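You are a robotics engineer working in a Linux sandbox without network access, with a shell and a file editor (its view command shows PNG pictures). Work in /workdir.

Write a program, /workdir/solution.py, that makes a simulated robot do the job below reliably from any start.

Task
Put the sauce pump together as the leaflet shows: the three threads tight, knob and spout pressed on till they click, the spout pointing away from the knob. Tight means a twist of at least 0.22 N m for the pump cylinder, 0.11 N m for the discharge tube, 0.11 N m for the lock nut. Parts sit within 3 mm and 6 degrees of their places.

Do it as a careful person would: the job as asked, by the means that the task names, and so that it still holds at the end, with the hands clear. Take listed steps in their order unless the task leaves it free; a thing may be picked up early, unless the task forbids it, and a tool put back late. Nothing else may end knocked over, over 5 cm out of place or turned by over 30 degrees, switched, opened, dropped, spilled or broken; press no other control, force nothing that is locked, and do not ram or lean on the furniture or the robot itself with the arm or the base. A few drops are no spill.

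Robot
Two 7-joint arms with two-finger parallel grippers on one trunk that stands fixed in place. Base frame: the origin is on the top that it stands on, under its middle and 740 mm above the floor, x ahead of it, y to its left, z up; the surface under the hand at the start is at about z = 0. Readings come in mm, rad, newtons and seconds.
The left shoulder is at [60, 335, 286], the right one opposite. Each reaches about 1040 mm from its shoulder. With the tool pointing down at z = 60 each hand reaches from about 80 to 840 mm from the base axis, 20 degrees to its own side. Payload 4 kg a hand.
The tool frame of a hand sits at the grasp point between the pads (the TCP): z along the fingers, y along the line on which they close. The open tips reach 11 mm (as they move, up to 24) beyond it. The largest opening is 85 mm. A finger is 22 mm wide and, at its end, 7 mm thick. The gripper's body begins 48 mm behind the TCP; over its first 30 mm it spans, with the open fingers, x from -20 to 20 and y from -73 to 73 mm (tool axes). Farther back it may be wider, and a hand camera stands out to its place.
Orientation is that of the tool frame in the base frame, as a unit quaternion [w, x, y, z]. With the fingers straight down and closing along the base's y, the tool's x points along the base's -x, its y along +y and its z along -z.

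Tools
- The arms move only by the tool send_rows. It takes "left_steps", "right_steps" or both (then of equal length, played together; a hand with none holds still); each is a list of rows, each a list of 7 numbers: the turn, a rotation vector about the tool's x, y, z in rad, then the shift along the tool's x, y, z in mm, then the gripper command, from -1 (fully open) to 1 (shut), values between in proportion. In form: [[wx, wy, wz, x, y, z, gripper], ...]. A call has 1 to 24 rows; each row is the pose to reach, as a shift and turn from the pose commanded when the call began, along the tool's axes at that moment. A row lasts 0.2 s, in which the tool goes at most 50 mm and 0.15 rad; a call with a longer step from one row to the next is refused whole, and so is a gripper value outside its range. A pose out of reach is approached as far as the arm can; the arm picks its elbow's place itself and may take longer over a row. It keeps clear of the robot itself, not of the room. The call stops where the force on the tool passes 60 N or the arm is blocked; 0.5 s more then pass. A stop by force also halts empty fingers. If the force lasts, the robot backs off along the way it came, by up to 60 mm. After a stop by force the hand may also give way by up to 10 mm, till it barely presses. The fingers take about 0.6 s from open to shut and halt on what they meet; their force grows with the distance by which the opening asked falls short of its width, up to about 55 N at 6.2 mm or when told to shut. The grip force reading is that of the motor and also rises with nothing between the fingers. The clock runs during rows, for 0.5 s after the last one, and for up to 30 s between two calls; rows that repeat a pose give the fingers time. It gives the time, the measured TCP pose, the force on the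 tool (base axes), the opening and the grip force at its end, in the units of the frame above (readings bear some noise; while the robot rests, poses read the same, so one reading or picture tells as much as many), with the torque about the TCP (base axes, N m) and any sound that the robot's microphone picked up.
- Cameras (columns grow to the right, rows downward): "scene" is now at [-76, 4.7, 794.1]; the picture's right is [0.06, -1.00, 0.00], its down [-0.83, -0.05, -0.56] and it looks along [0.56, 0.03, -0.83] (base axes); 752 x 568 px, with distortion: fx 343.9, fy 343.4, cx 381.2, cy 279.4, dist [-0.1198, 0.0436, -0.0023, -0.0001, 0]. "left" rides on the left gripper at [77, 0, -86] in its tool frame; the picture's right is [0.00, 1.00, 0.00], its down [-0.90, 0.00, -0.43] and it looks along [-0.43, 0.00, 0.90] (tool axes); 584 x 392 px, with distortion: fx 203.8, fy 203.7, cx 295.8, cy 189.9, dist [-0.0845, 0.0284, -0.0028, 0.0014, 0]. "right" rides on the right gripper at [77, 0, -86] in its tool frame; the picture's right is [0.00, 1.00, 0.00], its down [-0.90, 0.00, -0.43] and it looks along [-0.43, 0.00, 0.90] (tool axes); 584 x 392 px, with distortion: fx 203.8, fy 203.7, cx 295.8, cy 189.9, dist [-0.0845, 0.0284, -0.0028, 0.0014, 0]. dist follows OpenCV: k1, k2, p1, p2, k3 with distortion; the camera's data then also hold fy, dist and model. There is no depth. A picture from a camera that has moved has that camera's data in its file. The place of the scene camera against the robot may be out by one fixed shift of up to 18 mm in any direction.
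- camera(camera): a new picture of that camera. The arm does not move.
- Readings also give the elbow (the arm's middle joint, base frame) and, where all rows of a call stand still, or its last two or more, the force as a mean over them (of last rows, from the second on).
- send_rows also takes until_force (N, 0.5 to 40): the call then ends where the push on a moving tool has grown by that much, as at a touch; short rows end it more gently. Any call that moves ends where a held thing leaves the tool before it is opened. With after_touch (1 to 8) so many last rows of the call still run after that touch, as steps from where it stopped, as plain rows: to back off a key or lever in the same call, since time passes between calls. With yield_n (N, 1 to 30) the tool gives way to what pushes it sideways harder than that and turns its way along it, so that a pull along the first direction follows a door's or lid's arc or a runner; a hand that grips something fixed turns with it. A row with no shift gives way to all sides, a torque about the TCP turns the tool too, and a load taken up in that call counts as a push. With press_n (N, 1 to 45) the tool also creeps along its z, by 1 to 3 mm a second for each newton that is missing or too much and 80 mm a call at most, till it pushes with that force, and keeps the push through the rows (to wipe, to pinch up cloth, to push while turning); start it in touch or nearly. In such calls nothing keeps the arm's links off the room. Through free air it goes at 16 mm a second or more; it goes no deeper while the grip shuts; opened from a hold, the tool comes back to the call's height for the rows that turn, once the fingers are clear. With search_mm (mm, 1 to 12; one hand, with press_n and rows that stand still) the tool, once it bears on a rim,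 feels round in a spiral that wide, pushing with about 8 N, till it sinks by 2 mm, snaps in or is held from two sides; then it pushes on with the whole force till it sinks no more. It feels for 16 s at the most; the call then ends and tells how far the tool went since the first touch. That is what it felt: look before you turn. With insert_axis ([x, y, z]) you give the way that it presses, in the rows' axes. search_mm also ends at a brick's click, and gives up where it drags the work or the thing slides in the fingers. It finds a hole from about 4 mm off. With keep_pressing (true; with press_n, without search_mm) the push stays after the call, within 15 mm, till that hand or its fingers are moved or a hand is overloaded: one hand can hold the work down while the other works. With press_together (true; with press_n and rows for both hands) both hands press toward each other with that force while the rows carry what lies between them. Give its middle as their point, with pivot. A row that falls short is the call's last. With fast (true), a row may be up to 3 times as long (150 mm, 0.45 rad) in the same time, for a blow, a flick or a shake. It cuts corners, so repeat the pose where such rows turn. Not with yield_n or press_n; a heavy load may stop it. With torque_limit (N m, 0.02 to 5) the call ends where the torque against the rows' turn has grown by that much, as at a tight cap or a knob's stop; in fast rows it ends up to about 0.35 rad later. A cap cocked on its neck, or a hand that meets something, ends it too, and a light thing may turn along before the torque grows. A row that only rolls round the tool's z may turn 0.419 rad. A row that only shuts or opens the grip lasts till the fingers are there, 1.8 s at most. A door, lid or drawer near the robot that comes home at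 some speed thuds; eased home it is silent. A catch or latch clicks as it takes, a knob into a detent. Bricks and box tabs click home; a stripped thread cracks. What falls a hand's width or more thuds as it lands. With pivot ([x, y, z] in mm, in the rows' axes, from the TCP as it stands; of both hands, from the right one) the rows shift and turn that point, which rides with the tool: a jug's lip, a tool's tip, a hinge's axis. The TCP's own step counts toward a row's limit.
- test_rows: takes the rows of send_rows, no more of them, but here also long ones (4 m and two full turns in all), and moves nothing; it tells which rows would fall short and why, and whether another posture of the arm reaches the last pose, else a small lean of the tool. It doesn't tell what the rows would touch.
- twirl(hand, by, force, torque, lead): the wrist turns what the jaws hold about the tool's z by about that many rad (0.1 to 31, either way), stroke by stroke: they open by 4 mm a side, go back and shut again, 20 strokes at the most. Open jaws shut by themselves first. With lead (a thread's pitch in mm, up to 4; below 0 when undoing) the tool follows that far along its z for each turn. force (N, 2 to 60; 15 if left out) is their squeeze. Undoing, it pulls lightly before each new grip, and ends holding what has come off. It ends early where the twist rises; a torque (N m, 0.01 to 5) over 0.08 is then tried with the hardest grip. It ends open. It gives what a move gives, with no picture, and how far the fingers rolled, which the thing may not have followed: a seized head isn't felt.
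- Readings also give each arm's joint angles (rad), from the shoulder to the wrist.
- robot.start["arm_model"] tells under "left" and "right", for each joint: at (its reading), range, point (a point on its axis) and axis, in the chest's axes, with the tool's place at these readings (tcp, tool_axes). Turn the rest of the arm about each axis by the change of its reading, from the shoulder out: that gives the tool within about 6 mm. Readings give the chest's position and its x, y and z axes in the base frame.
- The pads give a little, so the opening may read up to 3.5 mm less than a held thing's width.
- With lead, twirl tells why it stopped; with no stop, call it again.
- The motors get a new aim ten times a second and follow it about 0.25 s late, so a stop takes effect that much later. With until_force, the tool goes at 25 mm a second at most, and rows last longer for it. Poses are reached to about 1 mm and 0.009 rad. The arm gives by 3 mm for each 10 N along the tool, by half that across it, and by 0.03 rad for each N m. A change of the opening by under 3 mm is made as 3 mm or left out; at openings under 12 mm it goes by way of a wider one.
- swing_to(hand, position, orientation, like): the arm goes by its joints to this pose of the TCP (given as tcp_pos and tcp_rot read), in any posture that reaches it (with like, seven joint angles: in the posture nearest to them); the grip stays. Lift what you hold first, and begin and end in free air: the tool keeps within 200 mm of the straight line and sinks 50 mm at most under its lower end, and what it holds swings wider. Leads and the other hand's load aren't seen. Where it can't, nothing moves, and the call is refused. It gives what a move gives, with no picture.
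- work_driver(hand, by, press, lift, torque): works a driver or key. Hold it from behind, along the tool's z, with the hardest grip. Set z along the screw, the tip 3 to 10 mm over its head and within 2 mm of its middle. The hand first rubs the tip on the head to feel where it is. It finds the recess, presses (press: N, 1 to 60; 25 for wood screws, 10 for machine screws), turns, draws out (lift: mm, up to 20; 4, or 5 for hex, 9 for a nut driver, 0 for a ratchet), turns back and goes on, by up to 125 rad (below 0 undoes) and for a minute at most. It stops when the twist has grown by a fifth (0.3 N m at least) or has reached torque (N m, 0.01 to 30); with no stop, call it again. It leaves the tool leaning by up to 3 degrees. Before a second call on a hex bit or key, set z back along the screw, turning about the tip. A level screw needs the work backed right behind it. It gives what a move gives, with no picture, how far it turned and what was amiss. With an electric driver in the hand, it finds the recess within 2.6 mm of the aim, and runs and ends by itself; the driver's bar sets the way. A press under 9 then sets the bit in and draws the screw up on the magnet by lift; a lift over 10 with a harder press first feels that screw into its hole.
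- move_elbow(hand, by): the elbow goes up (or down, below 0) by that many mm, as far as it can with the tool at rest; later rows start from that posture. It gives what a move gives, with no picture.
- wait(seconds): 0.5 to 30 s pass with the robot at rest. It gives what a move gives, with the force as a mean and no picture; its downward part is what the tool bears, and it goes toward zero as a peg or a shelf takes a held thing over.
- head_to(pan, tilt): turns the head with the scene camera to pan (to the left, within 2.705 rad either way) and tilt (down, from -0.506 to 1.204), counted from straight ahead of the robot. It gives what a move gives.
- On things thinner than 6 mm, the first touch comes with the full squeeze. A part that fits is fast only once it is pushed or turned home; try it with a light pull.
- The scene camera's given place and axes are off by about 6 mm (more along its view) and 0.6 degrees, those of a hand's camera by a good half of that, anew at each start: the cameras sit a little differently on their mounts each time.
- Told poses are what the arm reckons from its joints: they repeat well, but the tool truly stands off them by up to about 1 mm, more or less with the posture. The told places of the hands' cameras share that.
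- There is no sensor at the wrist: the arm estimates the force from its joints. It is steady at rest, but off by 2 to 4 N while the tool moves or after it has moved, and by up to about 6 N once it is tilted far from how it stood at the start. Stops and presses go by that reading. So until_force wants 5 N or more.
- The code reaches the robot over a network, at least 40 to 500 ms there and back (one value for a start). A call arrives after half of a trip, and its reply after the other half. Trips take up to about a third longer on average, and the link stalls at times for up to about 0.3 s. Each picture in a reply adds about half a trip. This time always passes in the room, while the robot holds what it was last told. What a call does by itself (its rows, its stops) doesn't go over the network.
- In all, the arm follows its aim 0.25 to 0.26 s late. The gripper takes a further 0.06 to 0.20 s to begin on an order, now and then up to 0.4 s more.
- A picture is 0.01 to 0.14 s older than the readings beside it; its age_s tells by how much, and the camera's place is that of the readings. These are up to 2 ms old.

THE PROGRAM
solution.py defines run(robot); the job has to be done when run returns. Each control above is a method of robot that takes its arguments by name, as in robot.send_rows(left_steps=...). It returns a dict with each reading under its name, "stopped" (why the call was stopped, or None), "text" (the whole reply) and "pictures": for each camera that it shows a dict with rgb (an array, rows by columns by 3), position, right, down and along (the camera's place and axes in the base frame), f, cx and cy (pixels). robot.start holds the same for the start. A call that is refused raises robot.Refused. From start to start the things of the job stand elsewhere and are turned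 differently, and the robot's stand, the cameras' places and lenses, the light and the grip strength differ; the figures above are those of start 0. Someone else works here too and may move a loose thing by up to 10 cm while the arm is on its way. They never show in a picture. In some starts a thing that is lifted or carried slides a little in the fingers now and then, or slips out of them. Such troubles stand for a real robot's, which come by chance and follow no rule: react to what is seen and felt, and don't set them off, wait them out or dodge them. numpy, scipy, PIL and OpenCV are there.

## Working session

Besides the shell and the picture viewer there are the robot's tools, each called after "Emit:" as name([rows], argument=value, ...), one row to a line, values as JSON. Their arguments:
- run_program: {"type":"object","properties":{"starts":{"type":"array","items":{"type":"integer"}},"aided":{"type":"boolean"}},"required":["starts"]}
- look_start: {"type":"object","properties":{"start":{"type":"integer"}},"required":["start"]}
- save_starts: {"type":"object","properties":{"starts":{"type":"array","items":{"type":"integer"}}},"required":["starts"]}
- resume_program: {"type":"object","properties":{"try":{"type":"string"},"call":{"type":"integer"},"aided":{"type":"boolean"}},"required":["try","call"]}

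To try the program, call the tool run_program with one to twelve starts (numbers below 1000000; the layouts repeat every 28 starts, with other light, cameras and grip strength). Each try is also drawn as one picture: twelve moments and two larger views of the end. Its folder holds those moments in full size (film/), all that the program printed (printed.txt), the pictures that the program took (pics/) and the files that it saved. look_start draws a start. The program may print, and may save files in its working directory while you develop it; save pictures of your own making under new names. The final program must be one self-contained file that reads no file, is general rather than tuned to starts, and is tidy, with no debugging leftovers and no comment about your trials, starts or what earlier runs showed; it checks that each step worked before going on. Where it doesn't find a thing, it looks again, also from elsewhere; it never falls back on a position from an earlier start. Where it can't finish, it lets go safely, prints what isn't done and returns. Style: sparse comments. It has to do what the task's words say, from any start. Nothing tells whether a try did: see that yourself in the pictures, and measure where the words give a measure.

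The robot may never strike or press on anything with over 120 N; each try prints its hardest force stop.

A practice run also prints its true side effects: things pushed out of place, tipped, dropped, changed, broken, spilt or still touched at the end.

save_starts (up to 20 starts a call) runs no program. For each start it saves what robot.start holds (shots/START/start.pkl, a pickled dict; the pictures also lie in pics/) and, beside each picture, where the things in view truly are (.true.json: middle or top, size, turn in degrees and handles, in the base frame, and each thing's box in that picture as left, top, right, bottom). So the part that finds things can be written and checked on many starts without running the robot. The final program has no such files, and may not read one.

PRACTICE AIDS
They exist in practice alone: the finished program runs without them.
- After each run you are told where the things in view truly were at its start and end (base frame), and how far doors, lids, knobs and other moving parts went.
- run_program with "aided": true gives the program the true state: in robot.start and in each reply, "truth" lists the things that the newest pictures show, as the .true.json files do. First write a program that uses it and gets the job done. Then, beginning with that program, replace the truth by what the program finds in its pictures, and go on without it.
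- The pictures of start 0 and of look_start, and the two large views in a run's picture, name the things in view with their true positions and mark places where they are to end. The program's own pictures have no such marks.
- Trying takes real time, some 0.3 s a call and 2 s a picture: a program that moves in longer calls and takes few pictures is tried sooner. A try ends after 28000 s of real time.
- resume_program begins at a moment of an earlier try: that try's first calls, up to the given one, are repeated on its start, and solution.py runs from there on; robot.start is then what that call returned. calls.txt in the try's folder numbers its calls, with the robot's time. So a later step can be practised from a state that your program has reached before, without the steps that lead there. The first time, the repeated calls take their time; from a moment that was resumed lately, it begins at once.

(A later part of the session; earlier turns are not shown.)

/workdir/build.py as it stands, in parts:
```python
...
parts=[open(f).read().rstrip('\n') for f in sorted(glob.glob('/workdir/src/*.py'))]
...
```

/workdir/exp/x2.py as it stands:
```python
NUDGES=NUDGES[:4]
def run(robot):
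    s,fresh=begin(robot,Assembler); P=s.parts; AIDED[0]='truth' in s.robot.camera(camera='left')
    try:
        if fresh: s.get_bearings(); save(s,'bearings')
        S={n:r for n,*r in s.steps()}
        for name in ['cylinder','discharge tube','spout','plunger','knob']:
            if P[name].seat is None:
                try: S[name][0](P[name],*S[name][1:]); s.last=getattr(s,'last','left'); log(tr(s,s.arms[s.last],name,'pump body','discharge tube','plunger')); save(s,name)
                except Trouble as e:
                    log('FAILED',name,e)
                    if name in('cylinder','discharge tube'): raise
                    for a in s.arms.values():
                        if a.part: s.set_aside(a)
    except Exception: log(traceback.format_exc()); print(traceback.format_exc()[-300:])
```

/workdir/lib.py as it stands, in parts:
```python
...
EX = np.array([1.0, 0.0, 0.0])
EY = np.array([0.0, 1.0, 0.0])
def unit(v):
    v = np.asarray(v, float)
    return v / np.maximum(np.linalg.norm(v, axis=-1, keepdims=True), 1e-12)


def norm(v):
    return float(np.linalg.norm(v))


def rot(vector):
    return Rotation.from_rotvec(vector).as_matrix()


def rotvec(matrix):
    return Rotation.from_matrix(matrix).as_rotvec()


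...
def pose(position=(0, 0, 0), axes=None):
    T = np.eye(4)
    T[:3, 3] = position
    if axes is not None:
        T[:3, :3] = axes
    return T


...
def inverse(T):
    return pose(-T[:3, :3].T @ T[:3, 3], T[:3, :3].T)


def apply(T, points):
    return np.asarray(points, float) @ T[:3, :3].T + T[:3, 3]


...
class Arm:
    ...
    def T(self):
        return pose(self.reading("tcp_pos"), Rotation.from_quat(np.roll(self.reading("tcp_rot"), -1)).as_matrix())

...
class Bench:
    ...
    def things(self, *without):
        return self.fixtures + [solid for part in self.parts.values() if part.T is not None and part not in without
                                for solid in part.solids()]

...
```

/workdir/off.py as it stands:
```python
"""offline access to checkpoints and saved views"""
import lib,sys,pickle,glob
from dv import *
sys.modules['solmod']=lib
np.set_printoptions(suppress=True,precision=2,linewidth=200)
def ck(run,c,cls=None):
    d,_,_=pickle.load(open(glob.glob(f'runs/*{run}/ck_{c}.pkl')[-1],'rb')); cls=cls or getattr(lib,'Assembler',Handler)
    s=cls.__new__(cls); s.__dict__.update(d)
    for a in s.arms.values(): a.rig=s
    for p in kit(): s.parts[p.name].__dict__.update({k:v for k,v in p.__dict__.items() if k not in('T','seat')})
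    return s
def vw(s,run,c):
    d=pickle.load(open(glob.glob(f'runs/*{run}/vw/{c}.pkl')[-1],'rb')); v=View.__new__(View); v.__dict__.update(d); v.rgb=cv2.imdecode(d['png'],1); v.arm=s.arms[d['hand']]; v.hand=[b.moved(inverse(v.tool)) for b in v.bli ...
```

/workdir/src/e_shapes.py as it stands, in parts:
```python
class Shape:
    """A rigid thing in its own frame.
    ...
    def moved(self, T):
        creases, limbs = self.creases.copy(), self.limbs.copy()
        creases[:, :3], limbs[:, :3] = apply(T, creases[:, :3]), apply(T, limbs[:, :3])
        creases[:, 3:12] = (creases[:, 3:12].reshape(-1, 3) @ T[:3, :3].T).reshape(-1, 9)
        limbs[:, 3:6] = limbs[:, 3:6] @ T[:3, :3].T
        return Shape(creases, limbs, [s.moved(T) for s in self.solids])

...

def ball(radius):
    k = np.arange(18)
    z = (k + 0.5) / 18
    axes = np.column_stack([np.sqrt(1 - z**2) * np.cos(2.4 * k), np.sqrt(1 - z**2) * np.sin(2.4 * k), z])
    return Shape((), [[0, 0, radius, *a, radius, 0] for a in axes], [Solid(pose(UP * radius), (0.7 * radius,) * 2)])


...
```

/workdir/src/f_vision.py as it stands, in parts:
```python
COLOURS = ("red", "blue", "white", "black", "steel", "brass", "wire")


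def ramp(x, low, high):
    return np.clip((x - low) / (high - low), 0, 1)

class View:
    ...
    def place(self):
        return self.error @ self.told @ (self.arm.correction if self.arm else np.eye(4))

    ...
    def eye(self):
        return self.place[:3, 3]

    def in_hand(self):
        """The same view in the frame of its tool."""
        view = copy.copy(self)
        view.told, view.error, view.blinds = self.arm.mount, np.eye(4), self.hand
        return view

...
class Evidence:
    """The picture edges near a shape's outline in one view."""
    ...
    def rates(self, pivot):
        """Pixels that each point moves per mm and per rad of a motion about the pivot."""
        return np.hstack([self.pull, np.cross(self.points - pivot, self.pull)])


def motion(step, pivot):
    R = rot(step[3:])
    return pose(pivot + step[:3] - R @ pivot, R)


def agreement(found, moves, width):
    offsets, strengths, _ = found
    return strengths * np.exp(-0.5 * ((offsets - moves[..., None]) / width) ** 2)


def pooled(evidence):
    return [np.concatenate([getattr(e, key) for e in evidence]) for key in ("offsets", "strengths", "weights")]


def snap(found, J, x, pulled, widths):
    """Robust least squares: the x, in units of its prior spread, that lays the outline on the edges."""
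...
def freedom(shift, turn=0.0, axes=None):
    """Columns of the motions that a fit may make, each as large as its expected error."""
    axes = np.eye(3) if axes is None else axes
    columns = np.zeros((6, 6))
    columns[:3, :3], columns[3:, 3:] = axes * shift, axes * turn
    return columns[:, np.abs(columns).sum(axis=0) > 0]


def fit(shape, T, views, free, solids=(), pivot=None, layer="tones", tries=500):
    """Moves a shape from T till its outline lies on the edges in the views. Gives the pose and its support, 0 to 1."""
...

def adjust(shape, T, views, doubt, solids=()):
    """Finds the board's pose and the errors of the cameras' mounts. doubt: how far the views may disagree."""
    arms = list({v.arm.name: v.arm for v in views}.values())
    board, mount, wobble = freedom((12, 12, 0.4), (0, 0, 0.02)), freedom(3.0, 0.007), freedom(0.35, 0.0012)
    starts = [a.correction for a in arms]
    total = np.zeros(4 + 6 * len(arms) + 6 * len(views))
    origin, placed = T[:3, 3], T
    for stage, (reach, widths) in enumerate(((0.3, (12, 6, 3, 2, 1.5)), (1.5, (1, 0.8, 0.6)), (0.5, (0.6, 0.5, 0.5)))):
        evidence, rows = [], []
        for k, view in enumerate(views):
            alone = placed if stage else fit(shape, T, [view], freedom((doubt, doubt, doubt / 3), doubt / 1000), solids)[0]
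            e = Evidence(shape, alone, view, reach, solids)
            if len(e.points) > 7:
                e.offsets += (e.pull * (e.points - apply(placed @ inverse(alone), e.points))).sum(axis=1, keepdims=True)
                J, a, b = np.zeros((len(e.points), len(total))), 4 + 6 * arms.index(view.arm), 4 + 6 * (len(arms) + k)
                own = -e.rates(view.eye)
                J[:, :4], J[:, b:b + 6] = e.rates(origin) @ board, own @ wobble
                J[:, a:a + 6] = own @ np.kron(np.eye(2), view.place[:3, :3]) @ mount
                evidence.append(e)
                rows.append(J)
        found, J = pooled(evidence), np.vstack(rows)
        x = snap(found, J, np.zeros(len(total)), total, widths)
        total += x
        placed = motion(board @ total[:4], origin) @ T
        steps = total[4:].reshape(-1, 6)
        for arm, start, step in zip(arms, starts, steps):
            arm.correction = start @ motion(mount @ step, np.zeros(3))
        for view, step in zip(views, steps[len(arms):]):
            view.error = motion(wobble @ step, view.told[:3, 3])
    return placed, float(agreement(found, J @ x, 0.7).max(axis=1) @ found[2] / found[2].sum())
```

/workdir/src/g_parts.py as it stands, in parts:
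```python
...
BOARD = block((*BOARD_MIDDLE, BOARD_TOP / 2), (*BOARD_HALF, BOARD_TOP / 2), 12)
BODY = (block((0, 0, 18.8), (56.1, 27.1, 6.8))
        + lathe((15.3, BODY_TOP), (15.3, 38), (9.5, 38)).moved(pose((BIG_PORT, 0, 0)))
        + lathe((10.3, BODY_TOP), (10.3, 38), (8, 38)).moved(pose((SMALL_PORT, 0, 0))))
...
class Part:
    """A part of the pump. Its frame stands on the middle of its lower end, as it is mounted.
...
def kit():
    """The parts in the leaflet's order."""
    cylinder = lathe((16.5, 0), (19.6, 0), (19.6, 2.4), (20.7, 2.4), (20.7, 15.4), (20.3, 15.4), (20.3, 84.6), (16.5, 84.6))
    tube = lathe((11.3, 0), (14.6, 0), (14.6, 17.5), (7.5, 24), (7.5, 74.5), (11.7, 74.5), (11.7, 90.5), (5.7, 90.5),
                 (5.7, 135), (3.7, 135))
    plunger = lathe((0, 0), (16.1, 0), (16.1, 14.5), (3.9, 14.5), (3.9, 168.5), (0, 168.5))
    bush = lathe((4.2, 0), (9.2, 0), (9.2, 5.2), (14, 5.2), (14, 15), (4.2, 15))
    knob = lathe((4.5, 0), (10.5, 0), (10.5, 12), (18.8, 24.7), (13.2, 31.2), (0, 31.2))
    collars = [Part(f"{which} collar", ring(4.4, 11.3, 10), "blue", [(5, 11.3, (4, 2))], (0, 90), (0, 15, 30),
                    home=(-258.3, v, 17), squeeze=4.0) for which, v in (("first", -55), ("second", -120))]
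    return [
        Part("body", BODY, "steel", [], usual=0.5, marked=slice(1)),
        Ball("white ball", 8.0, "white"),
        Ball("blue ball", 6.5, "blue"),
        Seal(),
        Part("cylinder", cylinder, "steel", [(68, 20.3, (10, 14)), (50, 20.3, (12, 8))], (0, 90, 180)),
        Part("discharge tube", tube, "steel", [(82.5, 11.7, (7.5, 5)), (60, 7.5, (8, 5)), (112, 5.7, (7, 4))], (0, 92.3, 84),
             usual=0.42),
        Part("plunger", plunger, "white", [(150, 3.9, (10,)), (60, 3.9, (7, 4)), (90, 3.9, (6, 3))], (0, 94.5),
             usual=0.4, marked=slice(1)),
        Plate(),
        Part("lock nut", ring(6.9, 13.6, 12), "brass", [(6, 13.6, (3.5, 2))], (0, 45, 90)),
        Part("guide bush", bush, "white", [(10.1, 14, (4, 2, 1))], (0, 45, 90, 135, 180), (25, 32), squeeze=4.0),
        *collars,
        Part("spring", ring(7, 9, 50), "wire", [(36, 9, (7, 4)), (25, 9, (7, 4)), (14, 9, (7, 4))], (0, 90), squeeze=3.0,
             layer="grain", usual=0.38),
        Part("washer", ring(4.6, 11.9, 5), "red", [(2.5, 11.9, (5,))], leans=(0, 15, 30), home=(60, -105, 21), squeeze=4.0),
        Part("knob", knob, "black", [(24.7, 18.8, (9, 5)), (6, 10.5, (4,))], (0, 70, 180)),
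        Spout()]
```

```bash
cd /workdir && cp -r src src_bak_046 && python3 - <<'E'
def sub(p,a,b):
    s=open(p).read(); assert a in s,(p,a[:60]); open(p,'w').write(s.replace(a,b))
sub('src/e_shapes.py','''def ball(radius):''','''def lines(*ends, spacing=2.5):
    """Straight edges that show from every side."""
    return Shape([[*point, *unit(np.subtract(b, a)), *EX, *EX, 1, 2.0] for a, b in ends
                  for point in np.linspace(a, b, 3 + int(norm(np.subtract(b, a)) / spacing))])


def ball(radius):''')
sub('src/e_shapes.py','"""Straight edges that show from every side."""','"""Straight edges that show from the side of +x."""')
sub('src/f_vision.py','''COLOURS = ("red", "blue", "white", "black", "steel", "brass", "wire")
''','''COLOURS = ("red", "blue", "white", "black", "steel", "brass", "wire")
OPEN_FINGERS = lines(*[(np.multiply(a, (1, side, 1)), np.multiply(b, (1, side, 1))) for side in (1, -1) for a, b in (
    ((-10.1, 42.6, 7), (-10.1, 42.6, -17)), ((-8.5, 42.6, 9), (7.5, 42.6, 9)), ((9.2, 43.5, 9), (9.2, 50, 9)),
    ((9.2, 50.9, 7), (9.2, 50.9, -24)), ((9.2, 45.45, 7), (9.2, 45.45, -24)), ((9.2, 46.3, -26.1), (9.2, 50, -26.1)))])
''')
sub('src/f_vision.py','''    def in_hand(self):
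        """The same view in the frame of its tool."""
        view = copy.copy(self)
        view.told, view.error, view.blinds = self.arm.mount, np.eye(4), self.hand
''','''    def in_hand(self, blinded=True):
        """The same view in the frame of its tool."""
        view = copy.copy(self)
        view.told, view.error, view.blinds = self.arm.mount, np.eye(4), self.hand * blinded
''')
s=open('src/f_vision.py').read(); i=s.index('def adjust(')
s=s[:i]+'''def adjust(shape, T, views, doubt, solids=()):
    """Finds the board's pose and the errors of the cameras' mounts, from views with open hands.

    doubt: how far the views may disagree.
    """
    arms = list({v.arm.name: v.arm for v in views}.values())
    fingers = [v.in_hand(False) for arm in arms for v in [v for v in views if v.arm is arm][-2:]]
    board, mount, wobble = freedom((12, 12, 0.4), (0, 0, 0.02)), freedom(3.0, 0.007), freedom(0.35, 0.0012)
    starts = [a.correction for a in arms]
    total = np.zeros(4 + 6 * len(arms) + 6 * len(views))
    origin, placed = T[:3, 3], T
    for stage, (reach, widths) in enumerate(((0.3, (12, 6, 3, 2, 1.5)), (1.5, (1, 0.8, 0.6)), (0.5, (0.6, 0.5, 0.5)))):
        evidence, rows = [], []
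        for k, view in enumerate(views + fingers):
            on_board = k < len(views)
            seen, at, hiding = (shape, placed, solids) if on_board else (OPEN_FINGERS, np.eye(4), ())
            free = freedom((doubt, doubt, doubt / 3), doubt / 1000) if on_board else freedom(doubt / 2)
            alone = at if stage else fit(seen, at, [view], free, hiding)[0]
            e = Evidence(seen, alone, view, reach, hiding)
            if len(e.points) > 7:
                e.offsets += (e.pull * (e.points - apply(at @ inverse(alone), e.points))).sum(axis=1, keepdims=True)
                J, a, b = np.zeros((len(e.points), len(total))), 4 + 6 * arms.index(view.arm), 4 + 6 * (len(arms) + k)
                own = -e.rates(view.eye)
                J[:, a:a + 6] = own @ np.kron(np.eye(2), view.place[:3, :3]) @ mount
                if on_board:
                    J[:, :4], J[:, b:b + 6] = e.rates(origin) @ board, own @ wobble
                evidence.append(e)
                rows.append(J)
        found, J = pooled(evidence), np.vstack(rows)
        x = snap(found, J, np.zeros(len(total)), total, widths)
        total += x
        placed = motion(board @ total[:4], origin) @ T
        steps = total[4:].reshape(-1, 6)
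        for arm, start, step in zip(arms, starts, steps):
            arm.correction = start @ motion(mount @ step, np.zeros(3))
        for view, step in zip(views, steps[len(arms):]):
            view.error = motion(wobble @ step, view.told[:3, 3])
    return placed, float(agreement(found, J @ x, 0.7).max(axis=1) @ found[2] / found[2].sum())
'''
open('src/f_vision.py','w').write(s)
sub('src/g_parts.py','(3.9, 14.5), (3.9, 168.5), (0, 168.5))','(3.9, 14.5), (3.9, 167.3), (3.0, 168.5), (0, 168.5))')
sub('src/g_parts.py','(10.5, 12), (18.8, 24.7), (13.2, 31.2), (0, 31.2))','(10.5, 12), (18.9, 15.2), (18.9, 24.3), (13.1, 31.2), (0, 31.2))')
sub('src/g_parts.py','''Part("knob", knob, "black", [(24.7, 18.8, (9, 5)), (6, 10.5, (4,))], (0, 70, 180))''','''Part("knob", knob, "black", [(20, 18.9, (6, 4, 9)), (6, 10.5, (4,))], (0, 55, 70, 90, 180), usual=0.65)''')
E
python3 build.py exp/dev.py exp/x2.py; cat > t12.py <<'E'
from off import *
import os
for run in ('046_start7','046_start3','046_start2','040_start8','040_start1'):
    cks=glob.glob(f'runs/{run}/ck_*.pkl'); vs=glob.glob(f'runs/{run}/vw/*')
    c=min(int(f.split('_')[-1][:-4]) for f in cks); cs=[k for k in sorted(int(os.path.basename(f)[:-4]) for f in vs) if k<=c]
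    s=ck(run,c); V=[vw(s,run,k) for k in cs]; old={h:a.correction for h,a in s.arms.items()}
    for a in s.arms.values(): a.correction=np.eye(4)
    homed=[p for p in s.parts.values() if p.home is not None]; sc=sum((p.shape.moved(p.home) for p in homed),BOARD+BODY)
    B,_=adjust(sc,s.board,V[:-4],8.); B,sup=adjust(sc,B,V,3.,s.things(s.body,*homed)[len(s.fixtures):])
    print(run,round(sup,2),B[:3,3]-s.board[:3,3])
    for h,a in s.arms.items():
        H=[v.in_hand(False) for v in V if v.arm is a]; print('  ',h,a.correction[:3,3]-old[h][:3,3],np.degrees(rotvec(a.correction[:3,:3]@old[h][:3,:3].T)),fit(OPEN_FINGERS,np.eye(4),H[:2],freedom(1.5))[0][:3,3])
    if run in('046_start7','046_start3'):
        for name,hc,z in ((('knob',586,38.6),('plunger',549,163.9),('cylinder',80,80)) if '7' in run else (('knob',596,38.5),('plunger',564,164.5))):
            v=vw(s,run,hc).in_hand(); T,sup=fit(s.parts[name].shape,pose((0,0,z),rot(EY*np.pi)),[v],freedom((1,1,.1),(0.005,0.02,0))); print('    held',name,apply(T,s.parts[name].middle),T[:3,3],round(sup,2))
E
python3 t12.py
```

```text
046_start7 0.59 [0.01 0.23 0.09]
   left [-0.68  0.82  0.37] [0.13 0.02 0.02] [ 0.11  0.06 -0.18]
   right [ 0.04  0.39 -0.35] [ 0.04 -0.   -0.02] [-0.02  0.02  0.19]
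    held knob [-1.12 -0.06 22.98] [-1.14 -0.06 38.58] 0.61
    held plunger [-0.65 -0.21 79.64] [ -0.31  -0.4  163.89] 0.57
    held cylinder [ 0.86  0.11 37.66] [ 0.8   0.16 79.96] 0.51
046_start3 0.62 [ 0.1  -0.23  0.19]
   left [ 0.79 -0.61 -0.26] [-0.05 -0.02  0.01] [-0.01 -0.03 -0.12]
   right [-0.19 -0.43 -0.52] [-0.09  0.02  0.09] [-0.05 -0.01  0.06]
    held knob [-2.38 -0.17 22.87] [-2.36 -0.16 38.47] 0.55
    held plunger [-1.49 -0.26 80.24] [ -0.93  -0.32 164.49] 0.58
046_start2 0.61 [ 0.18 -0.4  -0.14]
   left [ 1.06 -0.3  -0.07] [-0.02 -0.04 -0.06] [-0.05 -0.05  0.08]
   right [-0.13 -0.8   0.17] [-0.13  0.   -0.  ] [-0.01  0.01 -0.04]
040_start8 0.63 [ 0.28  0.28 -0.24]
   left [-0.59 -1.41 -0.08] [-0.12  0.01  0.1 ] [-0.11  0.07  0.05]
   right [-0.68  0.01  0.26] [0.01 0.02 0.11] [ 0.06  0.05 -0.06]
040_start1 0.64 [-0.1   0.31  0.13]
   left [-0.94  0.84 -0.18] [0.07 0.02 0.07] [0.04 0.09 0.07]
   right [-0.32  0.6   0.36] [0.14 0.02 0.02] [ 0.06  0.01 -0.23]
```

```bash
cd /workdir; wc -l src/*.py exp/*.py; cat src/k_steps.py
```

```text
    80 src/a_base.py
    76 src/b_kin.py
   111 src/c_collide.py
   223 src/d_arm.py
   118 src/e_shapes.py
   247 src/f_vision.py
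   169 src/g_parts.py
   181 src/h_search.py
   197 src/i_bench.py
   242 src/j_handling.py
   281 src/k_steps.py
   149 exp/dev.py
    17 exp/e1.py
    50 exp/e2.py
    28 exp/e3.py
    67 exp/e4.py
    36 exp/explore_lib.py
     7 exp/x1.py
    15 exp/x2.py
  2294 total
TURN = 2 * np.pi
BOSS_TOP, CYLINDER_TOP, TUBE_TOP, ROD_TOP = 38.0, 116.0, 161.0, 218.5
NUDGES = 0.6 * np.array([(0, 0, 0), (0, 0, 0), (1, 0, 0), (-1, 0, 0), (0, 0, 0), (0, 1, 0), (0, -1, 0), (-2, 0, 0),
                         (2, 0, 0), (1, 1, 0), (-1, -1, 0), (1, -1, 0), (-1, 1, 0), (-3, 0, 0), (3, 0, 0)])


def rolls(T, angle, step):
    return [T @ roll(a) for a in np.linspace(0, angle, int(abs(angle) / step) + 2)[1:]]


class Assembler(Handler):
    def mounted(self):
        return [part for part in self.parts.values() if part.seat is not None]

    def pump(self):
        return sum((part.shape.moved(part.seat) for part in self.mounted()), Shape())

    def place_pump(self, T):
        for part in self.mounted():
            part.T = T @ part.seat

    def clutter(self):
        return [solid for part in self.loose() if part.T is not None for solid in part.solids()]

    def sight_pump(self, views):
        shape = self.pump()
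        level = shifted(self.body.T, UP * (self.board[2, 3] - self.body.T[2, 3]))
        starts = [level] + [level @ motion(np.r_[0, 0, 0, 0, 0, turn], u * EX)
                            for turn in (-0.1, -0.22, -0.34, 0.12) for u in (BIG_PORT, SMALL_PORT)]
        T, _ = max((fit(shape, T, views, freedom((4, 4, 0), (0, 0, 0.05)), self.clutter(), tries=200) for T in starts),
                   key=lambda f: f[1])
        T, support = fit(shape, T, views, freedom((1, 1, 0), (0, 0, 0.01)), self.clutter())
        self.place_pump(T)
        return support

    def hover(self, arm, seat, mouth):
        """Pictures of the held part and the mouth that it is to enter; the last one is taken as the hand will stand."""
        part, T = arm.part, self.body.T @ seat
        tool, rise = self.tool_for(arm, T), UP * (mouth - seat[2, 3])
        aside = -EX * (np.hypot(*part.skin[:, :2].T).max() + 8) if part.round else 52 * EY
        views = self.study(arm, shifted(tool, rise + 18 * UP), T[:3, 3] + rise, [shifted(tool, rise)], aside)
        if not views:
            raise Trouble(f"the {arm.name} hand can't get at the pump")
        self.check_grip(arm)
        return views

    def sight_mouth(self, view, u, mouth):
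        """How far the mouth seems off its place in this view. The held part is seen with the same errors."""
        near = self.pump().around(np.array([u, 0, mouth]), 30.0)
        T, support = fit(near, self.body.T, [view], freedom((1.2, 1.2, 0)), self.clutter())
        return (T[:3, 3] - self.body.T[:3, 3]) * (support > 0.3)

    def probe(self, arm, entry, depth):
        """Lowers the held part gently from just over the entry pose. Gives how far it got below that."""
        stopped = arm.move(arm.aimed_at(shifted(entry, 2.0 * UP)), shift=2.5, until_force=7.0)
        if not stopped:
            arm.settle(shifted(entry, 2.0 * UP), 0.25, 4)
            stopped = arm.move(shifted(arm.aim, -UP * (min(depth, 4.0) + 3.5)), shift=1.2, until_force=5.5)
        if not stopped and depth > 4:
            arm.move(shifted(arm.aim, -UP * (depth - 4)), shift=3.0, until_force=7.0)
        return entry[2, 3] - arm.T[2, 3]

    def insert(self, arm, seat, mouth, depth, confirm=None):
        """Lowers the held part till its end is `depth` past the mouth, or till it stops well inside."""
        touched = False
        for nudge in NUDGES:
            views = self.hover(arm, seat, mouth)
            self.measure_held(arm, views, touched)
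            self.sight_pump(views)
            tool = self.tool_for(arm, self.body.T @ seat)
            off = self.sight_mouth(views[-1], seat[0, 3], mouth) + tool[:3, :3] @ nudge
            entry = shifted(tool, UP * (mouth - seat[2, 3]) + off * (1, 1, 0))
            arm.move(shifted(entry, 14 * UP), shift=15.0)
            sunk = self.probe(arm, entry, depth)
            if sunk > min(depth - 3.5, 3.5) and (done := confirm(arm) if confirm else sunk > min(depth - 1.5, 3.5)):
                return done
            if not touched and sunk < 2.0 < depth - 1:
                arm.held, touched = shifted(arm.held, arm.T[2, :3] * sunk), True
            arm.move(shifted(arm.T, UP * (max(sunk, 0) + 20)), shift=8.0)
        raise Trouble(f"the {arm.part.name} would not go into its place")

    def turning_room(self, arm, solids):
        """How far the open hand can roll back and forth."""
        angles = np.arange(0, 6.5, 0.1)
        spheres, room = hand_spheres(min(FULLY_OPEN, arm.gripped + 9)), []
        for sign in (-1, 1):
            path = np.array([arm.T @ roll(sign * a) for a in angles])
            q, reached = arm.track(path)
            blocked = ~reached
            for space, least in ((clearance(carried(spheres, path), solids), 4.0), (clearance(arm.links(q), solids), 25.0),
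                                 (100 * arm.kin.margin(q), 25.0)):
                blocked |= space < min(least, space[0] - 0.5)
            room.append(angles[max(np.argmax(np.r_[blocked, True]) - 1, 0)])
        return room

    def holds_fast(self, arm):
        """Tries the held part with a light pull."""
        arm.move(shifted(arm.T, UP))
        rest, height, force = arm.aim, arm.T[2, 3], arm.force[2]
        arm.move(shifted(rest, 4 * UP), shift=1.5)
        pull = (force - arm.force[2] + 2.5 * (height + 4 - arm.T[2, 3])) / 2
        self.pulled = (force, arm.force[2], arm.T[2, 3] - height, pull)
        arm.move(shifted(rest, -UP), shift=1.5)
        return pull > 2.5

    def stroke(self, arm, angle):
        """Turns the held part while pressing the pump onto the board. Gives the twist at the end."""
        arm.send(rolls(arm.aim, angle, 0.25), torque_limit=0.35, press_n=14.0, keep_pressing=True)
        return arm.reading("torque")[2]

    def ease_off(self, arm):
        arm.move(shifted(arm.aim, UP * max(0.0, arm.force[2]) / 2.8), shift=4.0)

    def start_thread(self, arm):
        """Gives the part a first turn. Tells by how much, if the thread has taken it."""
        angle = float(np.clip(self.turning_room(arm, self.solids())[1] - 0.1, 0.3, 2.0))
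        self.stroke(arm, angle)
        self.ease_off(arm)
        return angle * self.holds_fast(arm)

    def grip_anew(self, arm, place, solids):
        """Opens, rolls back and grips again. Gives the angle that the hand can turn from there."""
        arm.grip(arm.gripped + 9)
        arm.aim = arm.T
        upright = pose(place, axes_from(-UP, arm.T[:3, 0]))
        arm.move(shifted(upright, 3 * UP))
        arm.lift_elbow(40.0)
        back, forth = self.turning_room(arm, solids)
        back = min(back, max(0.0, 5.9 - forth), 3.2)
        arm.send(rolls(arm.aim, -back, 0.4))
        arm.move(arm.aimed_at(upright @ roll(-back)))
        arm.settle(upright @ roll(-back), 0.6, 2)
        arm.grip(0.0)
        if arm.width < arm.gripped - 3:
            raise Dropped(f"the {arm.part.name} is gone from between the fingers")
        return back + forth

    def screw(self, arm, pitch, turns, needed, turned):
        """Turns the held part down its thread, stroke by stroke, till it is tight."""
        others, idle = self.solids(), []
        top = np.r_[(arm.T @ arm.held)[:2, 3], arm.T[2, 3] + 1]
        room = self.turning_room(arm, others)[1]
        for _ in range(45):
            start, left, tight = arm.T, (turns - turned) * TURN, False
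            if left > 0.5 and room > 0.3:
                idle.append(self.stroke(arm, min(room - 0.1, left - 0.3, 5.9)))
            elif left <= 0.5:
                twists = []
                for _ in range(min(int(room / 0.045) - 2, 30)):
                    arm.send(rolls(arm.aim, 0.045, 0.1), press_n=15.0, keep_pressing=True)
                    twists.append(arm.reading("torque")[2] - np.median(idle))
                    tight = len(twists) > 1 and np.mean(twists[-2:]) > needed + 0.12
                    if tight:
                        break
            turned += ((rotvec((inverse(start) @ arm.T)[:3, :3])[2] + 0.1) % TURN - 0.1) / TURN
            self.ease_off(arm)
            if tight:
                return
            if turned > turns + 1.5:
                break
            room = self.grip_anew(arm, top - UP * pitch * min(turned, turns), others)
        raise Trouble(f"the {arm.part.name} did not come tight")

    def pick(self, part, u, z):
        """Fetches the part. Gives the arm and the seat on the pump, spun to suit that hand."""
        arm, seat = self.fetch(part, self.body.T @ pose((u, 0, z)))
        return arm, pose((u, 0, z), self.body.T[:3, :3].T @ seat[:3, :3])

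    def release(self, arm, u, z):
        part = arm.part
        self.let_go(arm)
        part.seat = pose((u, 0, z))
        self.place_pump(self.body.T)
        self.inspect(arm, part)

    def inspect(self, arm, part):
        """Looks at a part on the pump. Gives how far it is over its seat, and its likeness."""
        top = apply(part.T, UP * part.height)
        views = self.study(arm, pose(top + 45 * UP, axes_from(-UP, arm.T[:3, 0])), top, aside=-25 * EX)
        seat, part.seat, part.T = part.seat, None, None
        self.sight_pump(views)
        others, found = self.things(part), []
        for rise in (0.0, 4.0, 9.0):
            T, support = fit(part.shape, shifted(self.body.T @ seat, rise * UP), views, freedom((0.6, 0.6, 1.5), (0.02, 0.02, 0.02)),
                             others, layer=part.layer, tries=150)
            found.append((support / part.usual - 0.01 * rise, T[2, 3] - (self.body.T @ seat)[2, 3], tint(part, T, views, others), T))
        part.seat = seat
        self.place_pump(self.body.T)
        return max(found, key=lambda f: f[0]), views

    def drop_in(self, part, u, z, mouth, low=None):
        arm, seat = self.pick(part, u, low or z)
        self.insert(arm, seat, mouth, mouth - seat[2, 3] - 1.5 * bool(low))
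        self.release(arm, u, z)

    def seat_bush(self, part, u, z):
        """Takes the bush down the rod and steers its narrow end into the plate's hole."""
        arm, seat = self.pick(part, u, z + 3)
        self.insert(arm, seat, ROD_TOP, ROD_TOP - z - 15)
        plate, view = self.parts["bridge plate"], arm.picture()
        T, _ = fit(plate.shape, plate.T, [view], freedom((1, 1, 0), (0, 0, 0.015)), self.things(plate))
        hole = apply(T, (u, 0, plate.height))
        for nudge in NUDGES[1:]:
            entry = self.tool_for(arm, pose(hole + 1.5 * T[:3, :3] @ nudge, (self.body.T @ seat)[:3, :3]))
            if self.probe(arm, entry, 2.0) > 1.8:
                break
            arm.move(shifted(arm.T, 3 * UP))
        self.release(arm, u, z)

    def screw_on(self, part, u, z, mouth, pitch, turns, needed):
        start = z + pitch * turns
        arm, seat = self.pick(part, u, start)
        turned = self.insert(arm, seat, mouth, mouth - start + 1, self.start_thread)
        self.screw(arm, pitch, turns, needed, turned / TURN)
        self.release(arm, u, z)

    def push(self, arm, lowest, limit):
        """Pushes down by small steps till something clicks, or to the height or the force given. Tells whether it clicked."""
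        self.heard.clear()
        while arm.T[2, 3] > lowest and arm.force[2] < limit and not any("click" in sound for sound in self.heard):
            if arm.move(shifted(arm.aim, -2.0 * UP), shift=1.0):
                break
        self.ease_off(arm)
        return any("click" in sound for sound in self.heard)

    def press_on(self, part, u, z, mouth):
        arm, seat = self.pick(part, u, z)
        self.insert(arm, seat, mouth, min(mouth - z, 4.5), lambda a: (a.T @ a.held)[2, 3] < mouth - 1.5)
        clicked = self.push(arm, self.tool_for(arm, self.body.T @ seat)[2, 3] - 3, 22.0)
        self.release(arm, u, z)
        if not clicked:
            self.press_home(arm, part)

    def press_home(self, arm, part):
        opening, height = (0.0, part.height) if part.round else (12.5, 24.0)
        arm.grip(opening if part.round else 30.0)
        tips = apply(part.T, UP * height)
        tools = np.array([pose(tips + UP * finger_reach(opening), self.body.T[:3, :3] @ rot(UP * turn) @ TOOL_DOWN)
                          for turn in (SPINS if part.round else (0, np.pi))])
        tool = tools[np.argmin(arm.effort(tools, self.solids()))]
        arm.travel(shifted(tool, 45 * UP), self.solids(), [tool])
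        arm.move(arm.aimed_at(shifted(tool, 20 * UP)))
        arm.settle(shifted(tool, 20 * UP))
        arm.grip(opening)
        arm.move(shifted(arm.aim, -22 * UP), shift=2.0, until_force=7.0)
        self.push(arm, tool[2, 3] - 4, 50.0)
        arm.grip(30.0)
        arm.move(shifted(arm.aim, 45 * UP))
        self.inspect(arm, part)

    def steps(self):
        return [("white ball", self.drop_in, BIG_PORT, 26.0, BOSS_TOP, 35.5),
                ("blue ball", self.drop_in, SMALL_PORT, 26.0, BOSS_TOP, 35.5),
                ("seal", self.drop_in, BIG_PORT, 26.0, BOSS_TOP, 31.5),
                ("cylinder", self.screw_on, BIG_PORT, 31.0, BOSS_TOP, 2.0, 3, 0.22),
                ("discharge tube", self.screw_on, SMALL_PORT, 26.0, BOSS_TOP, 1.5, 4, 0.11),
                ("plunger", self.drop_in, BIG_PORT, 50.0, CYLINDER_TOP),
                ("bridge plate", self.drop_in, 0.0, 116.0, ROD_TOP),
                ("lock nut", self.screw_on, SMALL_PORT, 121.0, TUBE_TOP, 1.5, 6, 0.11),
                ("guide bush", self.seat_bush, BIG_PORT, 116.0),
                ("first collar", self.drop_in, BIG_PORT, 131.0, ROD_TOP, 153.0),
                ("second collar", self.drop_in, BIG_PORT, 141.0, ROD_TOP, 153.0),
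                ("spring", self.drop_in, BIG_PORT, 151.0, ROD_TOP, 153.0),
                ("washer", self.drop_in, BIG_PORT, 201.0, ROD_TOP, 204.0),
                ("knob", self.press_on, BIG_PORT, 206.5, ROD_TOP),
                ("spout", self.press_on, SMALL_PORT, 143.0, TUBE_TOP)]

    def carry_out(self, name, step, *where):
        part = self.parts[name]
        for attempt in range(3):
            try:
                for arm in self.arms.values():
                    if arm.part:
                        self.set_aside(arm)
                return step(part, *where)
            except Dropped as trouble:
                print(trouble)
                self.look_for_dropped(next(arm for arm in self.arms.values() if arm.part))
            except Trouble as trouble:
                print(trouble)
        raise Trouble(f"the {name} could not be mounted")
```

```bash
cd /workdir; cat src/j_handling.py
```

```text
SLACK = 12.0


class Handler(Bench):
    """Picks parts up, turns them the right way up and puts them down."""

    def chances(self, arm, part, T, ways):
        """For the part at T, per way of holding it: the cost and the part's pose, spun about its axis if it is round."""
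        top = np.arctan2(T[2, 1], T[2, 0]) if abs(T[2, 2]) < 0.98 else 0.0
        spins = np.array([T @ roll(top + a) for a in part.spins] if part.round else [T])
        tools = spins[None] @ np.array([way[0] for way in ways])[:, None]
        costs = np.where((tools[..., 2, 2] < 0.03) & (np.abs(tools[..., 2, 1]) < 0.75), 0.0, np.inf)
        costs += 1.5 * np.abs(tools[..., 2, 1]) + 0.8 * (1 + tools[..., 2, 2]) ** 2
        things, own, widths = self.things(part), part.solids(T), np.array([way[1] for way in ways])
        for width in set(widths):
            shut, wide = hand_spheres(width), hand_spheres(min(FULLY_OPEN, width + SLACK))
            for spheres, back, solids, least in ((shut, 0, self.surfaces(), 1.0), (shut, 0, own, -0.6), (shut, 0, things, 1.0),
                                                 (wide, 0, self.surfaces(), 1.0), (wide, 0, things, 1.0),
                                                 (wide, 25, things + own, 2.0), (wide, 50, things + own, 3.0)):
                live = np.isfinite(costs) & (widths == width)[:, None]
                room = clearance(carried(spheres, tools[live] @ pose((0, 0, -back))), solids, 8.0)
                costs[live] += np.where(room < least, np.inf, 0.25 * (8 - room) * (solids is things))
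        live = np.isfinite(costs)
        costs[live] += arm.effort(tools[live], self.solids(part))
        return costs.min(axis=1), spins[costs.argmin(axis=1)]

    def plan(self, part, ways, places):
        """The cheapest arm, way, pose of the part now and pose at one of the (pose, cost) places; None if there is none."""
        best = (np.inf, None)
        for arm in self.arms.values():
            first, starts = self.chances(arm, part, part.T, ways)
            first += [way[2] + 2.0 * self.failures.get((part.name, arm.name, way[0].tobytes()), 0) for way in ways]
            first += 0.5 * (gap(arm.T, PARKING[arm.name])[0] < 30)
            for T, extra in places:
                usable = np.flatnonzero(first + extra < best[0])
                if len(usable):
                    second, ends = self.chances(arm, part, T, [ways[k] for k in usable])
                    total = first[usable] + second + extra
                    k = total.argmin()
                    if total[k] < best[0]:
                        best = (total[k], (arm, ways[usable[k]], starts[usable[k]], ends[k]))
        return best

    def free_spots(self, part, count=3):
        """Places on the board with the most room round them."""
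        grid = np.array([(u, v, BOARD_TOP) for u in range(-240, 241, 12) for v in range(-150, 61, 12)], float)
        points = apply(self.board, grid)
        room = np.full(len(grid), 75.0)
        for solid in self.things(part):
            tall = max(solid.T[2, 3] + solid.half[-1] - 40, 0)
            room = np.minimum(room, solid.distance(points + 3 * UP) - min(0.25 * tall, 30))
        worth, spots = room - 0.04 * np.abs(grid[:, 0] - 40) + 0.05 * grid[:, 1], []
        for _ in range(count):
            k = worth.argmax()
            spots.append((points[k], (75 - room[k]) / 30))
            worth[np.linalg.norm(points - points[k], axis=1) < 70] = -np.inf
        return spots

    def put_down_places(self, part, rests, turns):
        places = [(resting(part, rot(UP * turn) @ rest, spot), cost)
                  for spot, cost in self.free_spots(part) for rest in rests for turn in turns]
        room = clearance(carried(np.pad(part.skin, ((0, 0), (0, 1))), np.array([T for T, _ in places])), self.things(part))
        return [place for place, space in zip(places, room) if space > 6]

    def next_move(self, part, seat):
        """How to take the part: to its seat if that can be done well, else to a spot where it rests better."""
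        direct = self.plan(part, part.grasps(True), [(seat, 0.0)])
        if direct[0] < 7.0:
            return direct[1], True
        ways = part.grasps(False)
        if part.round:
            stages = [(part.rests()[:1], [0.0]), ([r for r in part.rests() if abs(r[2, 2]) < 0.4][:1], SPINS[::2])]
        else:
            stages = [(part.rests()[:2], SPINS[::2])]
        for rests, turns in [stage for stage in stages if stage[0]]:
            places = self.put_down_places(part, rests, turns)
            if not part.round or abs(rests[0][2, 2]) < 0.9:
                places = [(T, cost + self.cost_after(part, T, seat)) for T, cost in places]
            cost, plan = self.plan(part, ways, places)
            if plan and (direct[1] is None or (cost < direct[0] + 4 and not self.moved.get(part.name))):
                return plan, False
        if direct[1] is None:
            raise Trouble(f"no hand can take the {part.name}")
        return direct[1], True

    def cost_after(self, part, T, seat):
        """What the next move would cost with the part put down at T."""
        before, part.T = part.T, T
        if part.round:
            cost = self.plan(part, part.grasps(False), self.put_down_places(part, part.rests()[:1], [0.0])[:1])[0]
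        else:
            cost = self.plan(part, part.grasps(True), [(seat, 0.0)])[0]
        part.T = before
        return cost

    def levelled(self, part):
        """The part's pose, set level on what bears it if it plainly stands there."""
        if part.T[2, 2] < 0.995:
            return part.T
        T = pose(axes=axes_from(UP, part.T[:3, 0]))
        T = shifted(T, part.centre - apply(T, part.middle))
        at_home = part.home is not None and norm(T[:3, 3] - (self.board @ part.home)[:3, 3]) < 4
        space = T[2, 3] - (self.board @ part.home)[2, 3] if at_home else hover(part, T, self.board)
        return shifted(T, -space * UP) if abs(space) < 2.5 else part.T

    def examine(self, part, views):
        """Measures a loose part in close views. Tells whether all is still much as it was thought to be."""
        before, others = part.T, self.things(part)
        found = settle_on(part, before, views, others, 3.0, self.board)
        if part.size < 25 and not isinstance(part, Ball) and part.home is None or found[1] < 0.7:
            turns = np.arctan2(before[1, 2], before[0, 2]) + SPINS[::4] if part.round else []
            level = apply(before, part.skin)[:, 2].min()
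            rivals = [resting(part, rot(UP * turn) @ rest, np.r_[part.centre[:2], level])
                      for rest in part.rests() for turn in (turns if abs(rest[2, 2]) < 0.99 else turns[:1])]
            for T, likeness in (settle_on(part, T, views, others, 3.0, self.board) for T in rivals):
                found = (T, likeness) if likeness > found[1] + 0.06 else found
        if found[1] < 0.8:
            found = polish(part, found, views, others, 12, self.board)
        gone, centre = self.recheck(views, part), part.centre
        part.T = settle_on(part, found[0], views, others, 1.0, self.board)[0] if found[1] > ALIKE - 0.13 else None
        if part.T is None:
            self.mistaken.append((part, centre))
            gone.append(centre)
        for point in gone[-1:]:
            self.search_around(views, point)
        self.locate(part, centre)
        part.T = self.levelled(part)
        if part.round:
            part.T = part.T @ pose(axes=axes_from(UP, part.T[:3, :3].T @ before[:3, 0]))
        far, turned = gap(before @ pose(part.middle), part.T @ pose(part.middle))
        return not gone and far < 5 and turned < 0.15

    def take(self, arm, part, way):
        """Grips the part and lifts it. Tells whether it did, or found things changed first."""
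        grip, width, _ = way
        self.make_way(arm)
        arm.grip(FULLY_OPEN if width > 40 else 70.0)
        tool = part.T @ grip
        views = self.study(arm, tool @ pose((0, 0, -50)), part.centre, [tool, shifted(tool, 30 * UP)])
        if not views:
            raise Trouble(f"the {arm.name} hand can't get at the {part.name}")
        if not self.examine(part, views):
            return False
        tool = part.T @ grip
        sunk = 1.2 - clearance(carried(hand_spheres(width), tool[None]), self.surfaces())[0]
        tool = shifted(tool, UP * max(0.0, sunk))
        arm.opening = min(FULLY_OPEN, width + SLACK)
        arm.travel(tool @ pose((0, 0, -45)), self.solids(), [tool, shifted(tool, 30 * UP)])
        if arm.move(tool, shift=8.0, until_force=12.0):
            arm.move(tool @ pose((0, 0, -50)))
            raise Trouble(f"the fingers met something at the {part.name}")
        arm.settle(tool, 0.6, 2)
        arm.grip(max(0.0, width - part.squeeze))
        held = inverse(arm.T) @ part.T
        held[1, 3] -= apply(held @ grip, UP * (finger_reach(width) - 5))[1]
        arm.part, arm.held, arm.gripped, part.T = part, held, arm.width, None
        if not -5.0 < arm.width - width < 2.5 or (width > part.squeeze + 1 and arm.width < width - part.squeeze - 0.5):
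            self.let_go(arm)
            raise Trouble(f"the fingers missed the {part.name}")
        arm.move(shifted(arm.aim, 30 * UP), shift=8.0)
        self.check_grip(arm)
        return True

    def check_grip(self, arm):
        if arm.width < arm.gripped - 1.5:
            raise Dropped(f"the {arm.part.name} slipped from the fingers")

    def let_go(self, arm):
        """Opens the hand and draws it back."""
        part = arm.part
        part.T, arm.part = arm.T @ arm.held, None
        arm.grip(min(FULLY_OPEN, arm.gripped + SLACK + 2))
        arm.aim = arm.T
        arm.move(arm.aim @ pose((0, 0, -50)), shift=15.0)

    def measure_held(self, arm, views, touched=False):
        """Finds how the part sits between the fingers. It may have slid downward, unless a touch has told its height."""
        part, views = arm.part, [view.in_hand() for view in views]
        pivot = apply(inverse(arm.held), (0, 0, finger_reach(arm.width) - 7))
        down = axes_from(-arm.T[2, :3] * (1, 0, 1))
        turns = np.array([0.01, 0.03, 0.01]) * (not isinstance(part, Ball))
        free = np.hstack([freedom((0.9, 0.9, 0.0 if touched else 0.15), axes=down), freedom(0, turns)])
        found = fit(part.shape, arm.held, views, free, pivot=pivot, layer=part.layer)
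        for slid in () if touched else (3.0, 8.0):
            free = np.hstack([freedom((0.25, 0.8, 3.0), axes=down), freedom(0, turns * (1, 2, 1))])
            T, support = fit(part.shape, shifted(arm.held, slid * down[:, 2]), views, free, pivot=pivot, layer=part.layer)
            if support > found[1] + 0.04 and (apply(T, part.middle) - apply(arm.held, part.middle)) @ down[:, 2] > 1.5:
                found = (T, support)
        arm.held = found[0]
        return found[1]

    def tool_for(self, arm, T):
        """The tool's pose that brings the held part to T; a round part may be spun about its axis."""
        return T @ inverse(arm.held)

    def put_down(self, arm, T):
        part, tool = arm.part, self.tool_for(arm, T)
        arm.travel(shifted(tool, 30 * UP), self.solids(), [tool, tool @ pose((0, 0, -50))])
        self.check_grip(arm)
        self.measure_held(arm, [arm.picture()])
        tool = self.tool_for(arm, T)
        arm.move(shifted(tool, 6 * UP), shift=10.0)
        arm.move(arm.aimed_at(shifted(tool, -0.3 * UP)), shift=1.6, until_force=8.0)
        self.let_go(arm)
        part.T = T
        self.moved[part.name] = True

    def fetch(self, part, seat):
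        """Gets the part into a hand that can mount it. Gives the arm, and the seat's pose spun to suit that hand."""
        for _ in range(8):
            self.locate(part)
            (arm, way, part.T, end), final = self.next_move(part, seat)
            key = (part.name, arm.name, way[0].tobytes())
            self.failures[key] = self.failures.get(key, 0) + 1
            taken = self.take(arm, part, way)
            self.failures[key] -= 1
            if taken and final:
                return arm, end
            if taken:
                self.put_down(arm, end)
        raise Trouble(f"the {part.name} could not be brought into the hand")

    def set_aside(self, arm):
        """Puts the held part down at a free spot, lying or standing as it is held."""
        part = arm.part
        now = (arm.T @ arm.held)[:3, :3]
        rests = [axes_from(rest[:, 2], now[:, 0]) if part.round and abs(rest[2, 2]) > 0.99 else rest for rest in part.rests()]
        places = [(T @ roll(spin), cost) for T, cost in self.put_down_places(part, rests, SPINS[::2])
                  for spin in (SPINS[::4] if part.round and abs(T[2, 2]) < 0.99 else (0,))]
        tools = np.array([self.tool_for(arm, T) for T, _ in places])
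        costs = arm.effort(tools, self.solids()) + [cost + gap(arm.T, T)[1] for (_, cost), T in zip(places, tools)]
        costs[clearance(carried(hand_spheres(min(FULLY_OPEN, arm.gripped + SLACK + 2)), tools), self.solids()) < 1] = np.inf
        if not np.isfinite(costs.min()):
            raise Trouble(f"there is no room to put the {part.name} down")
        self.put_down(arm, places[costs.argmin()][0])

    def look_for_dropped(self, arm):
        part, near = arm.part, apply(arm.T @ arm.held, arm.part.middle)
        arm.part = None
        arm.grip(min(FULLY_OPEN, arm.gripped + SLACK))
        arm.move(arm.aim @ pose((0, 0, -40)), shift=15.0, until_force=15.0)
        self.locate(part, near * (1, 1, 0))
```

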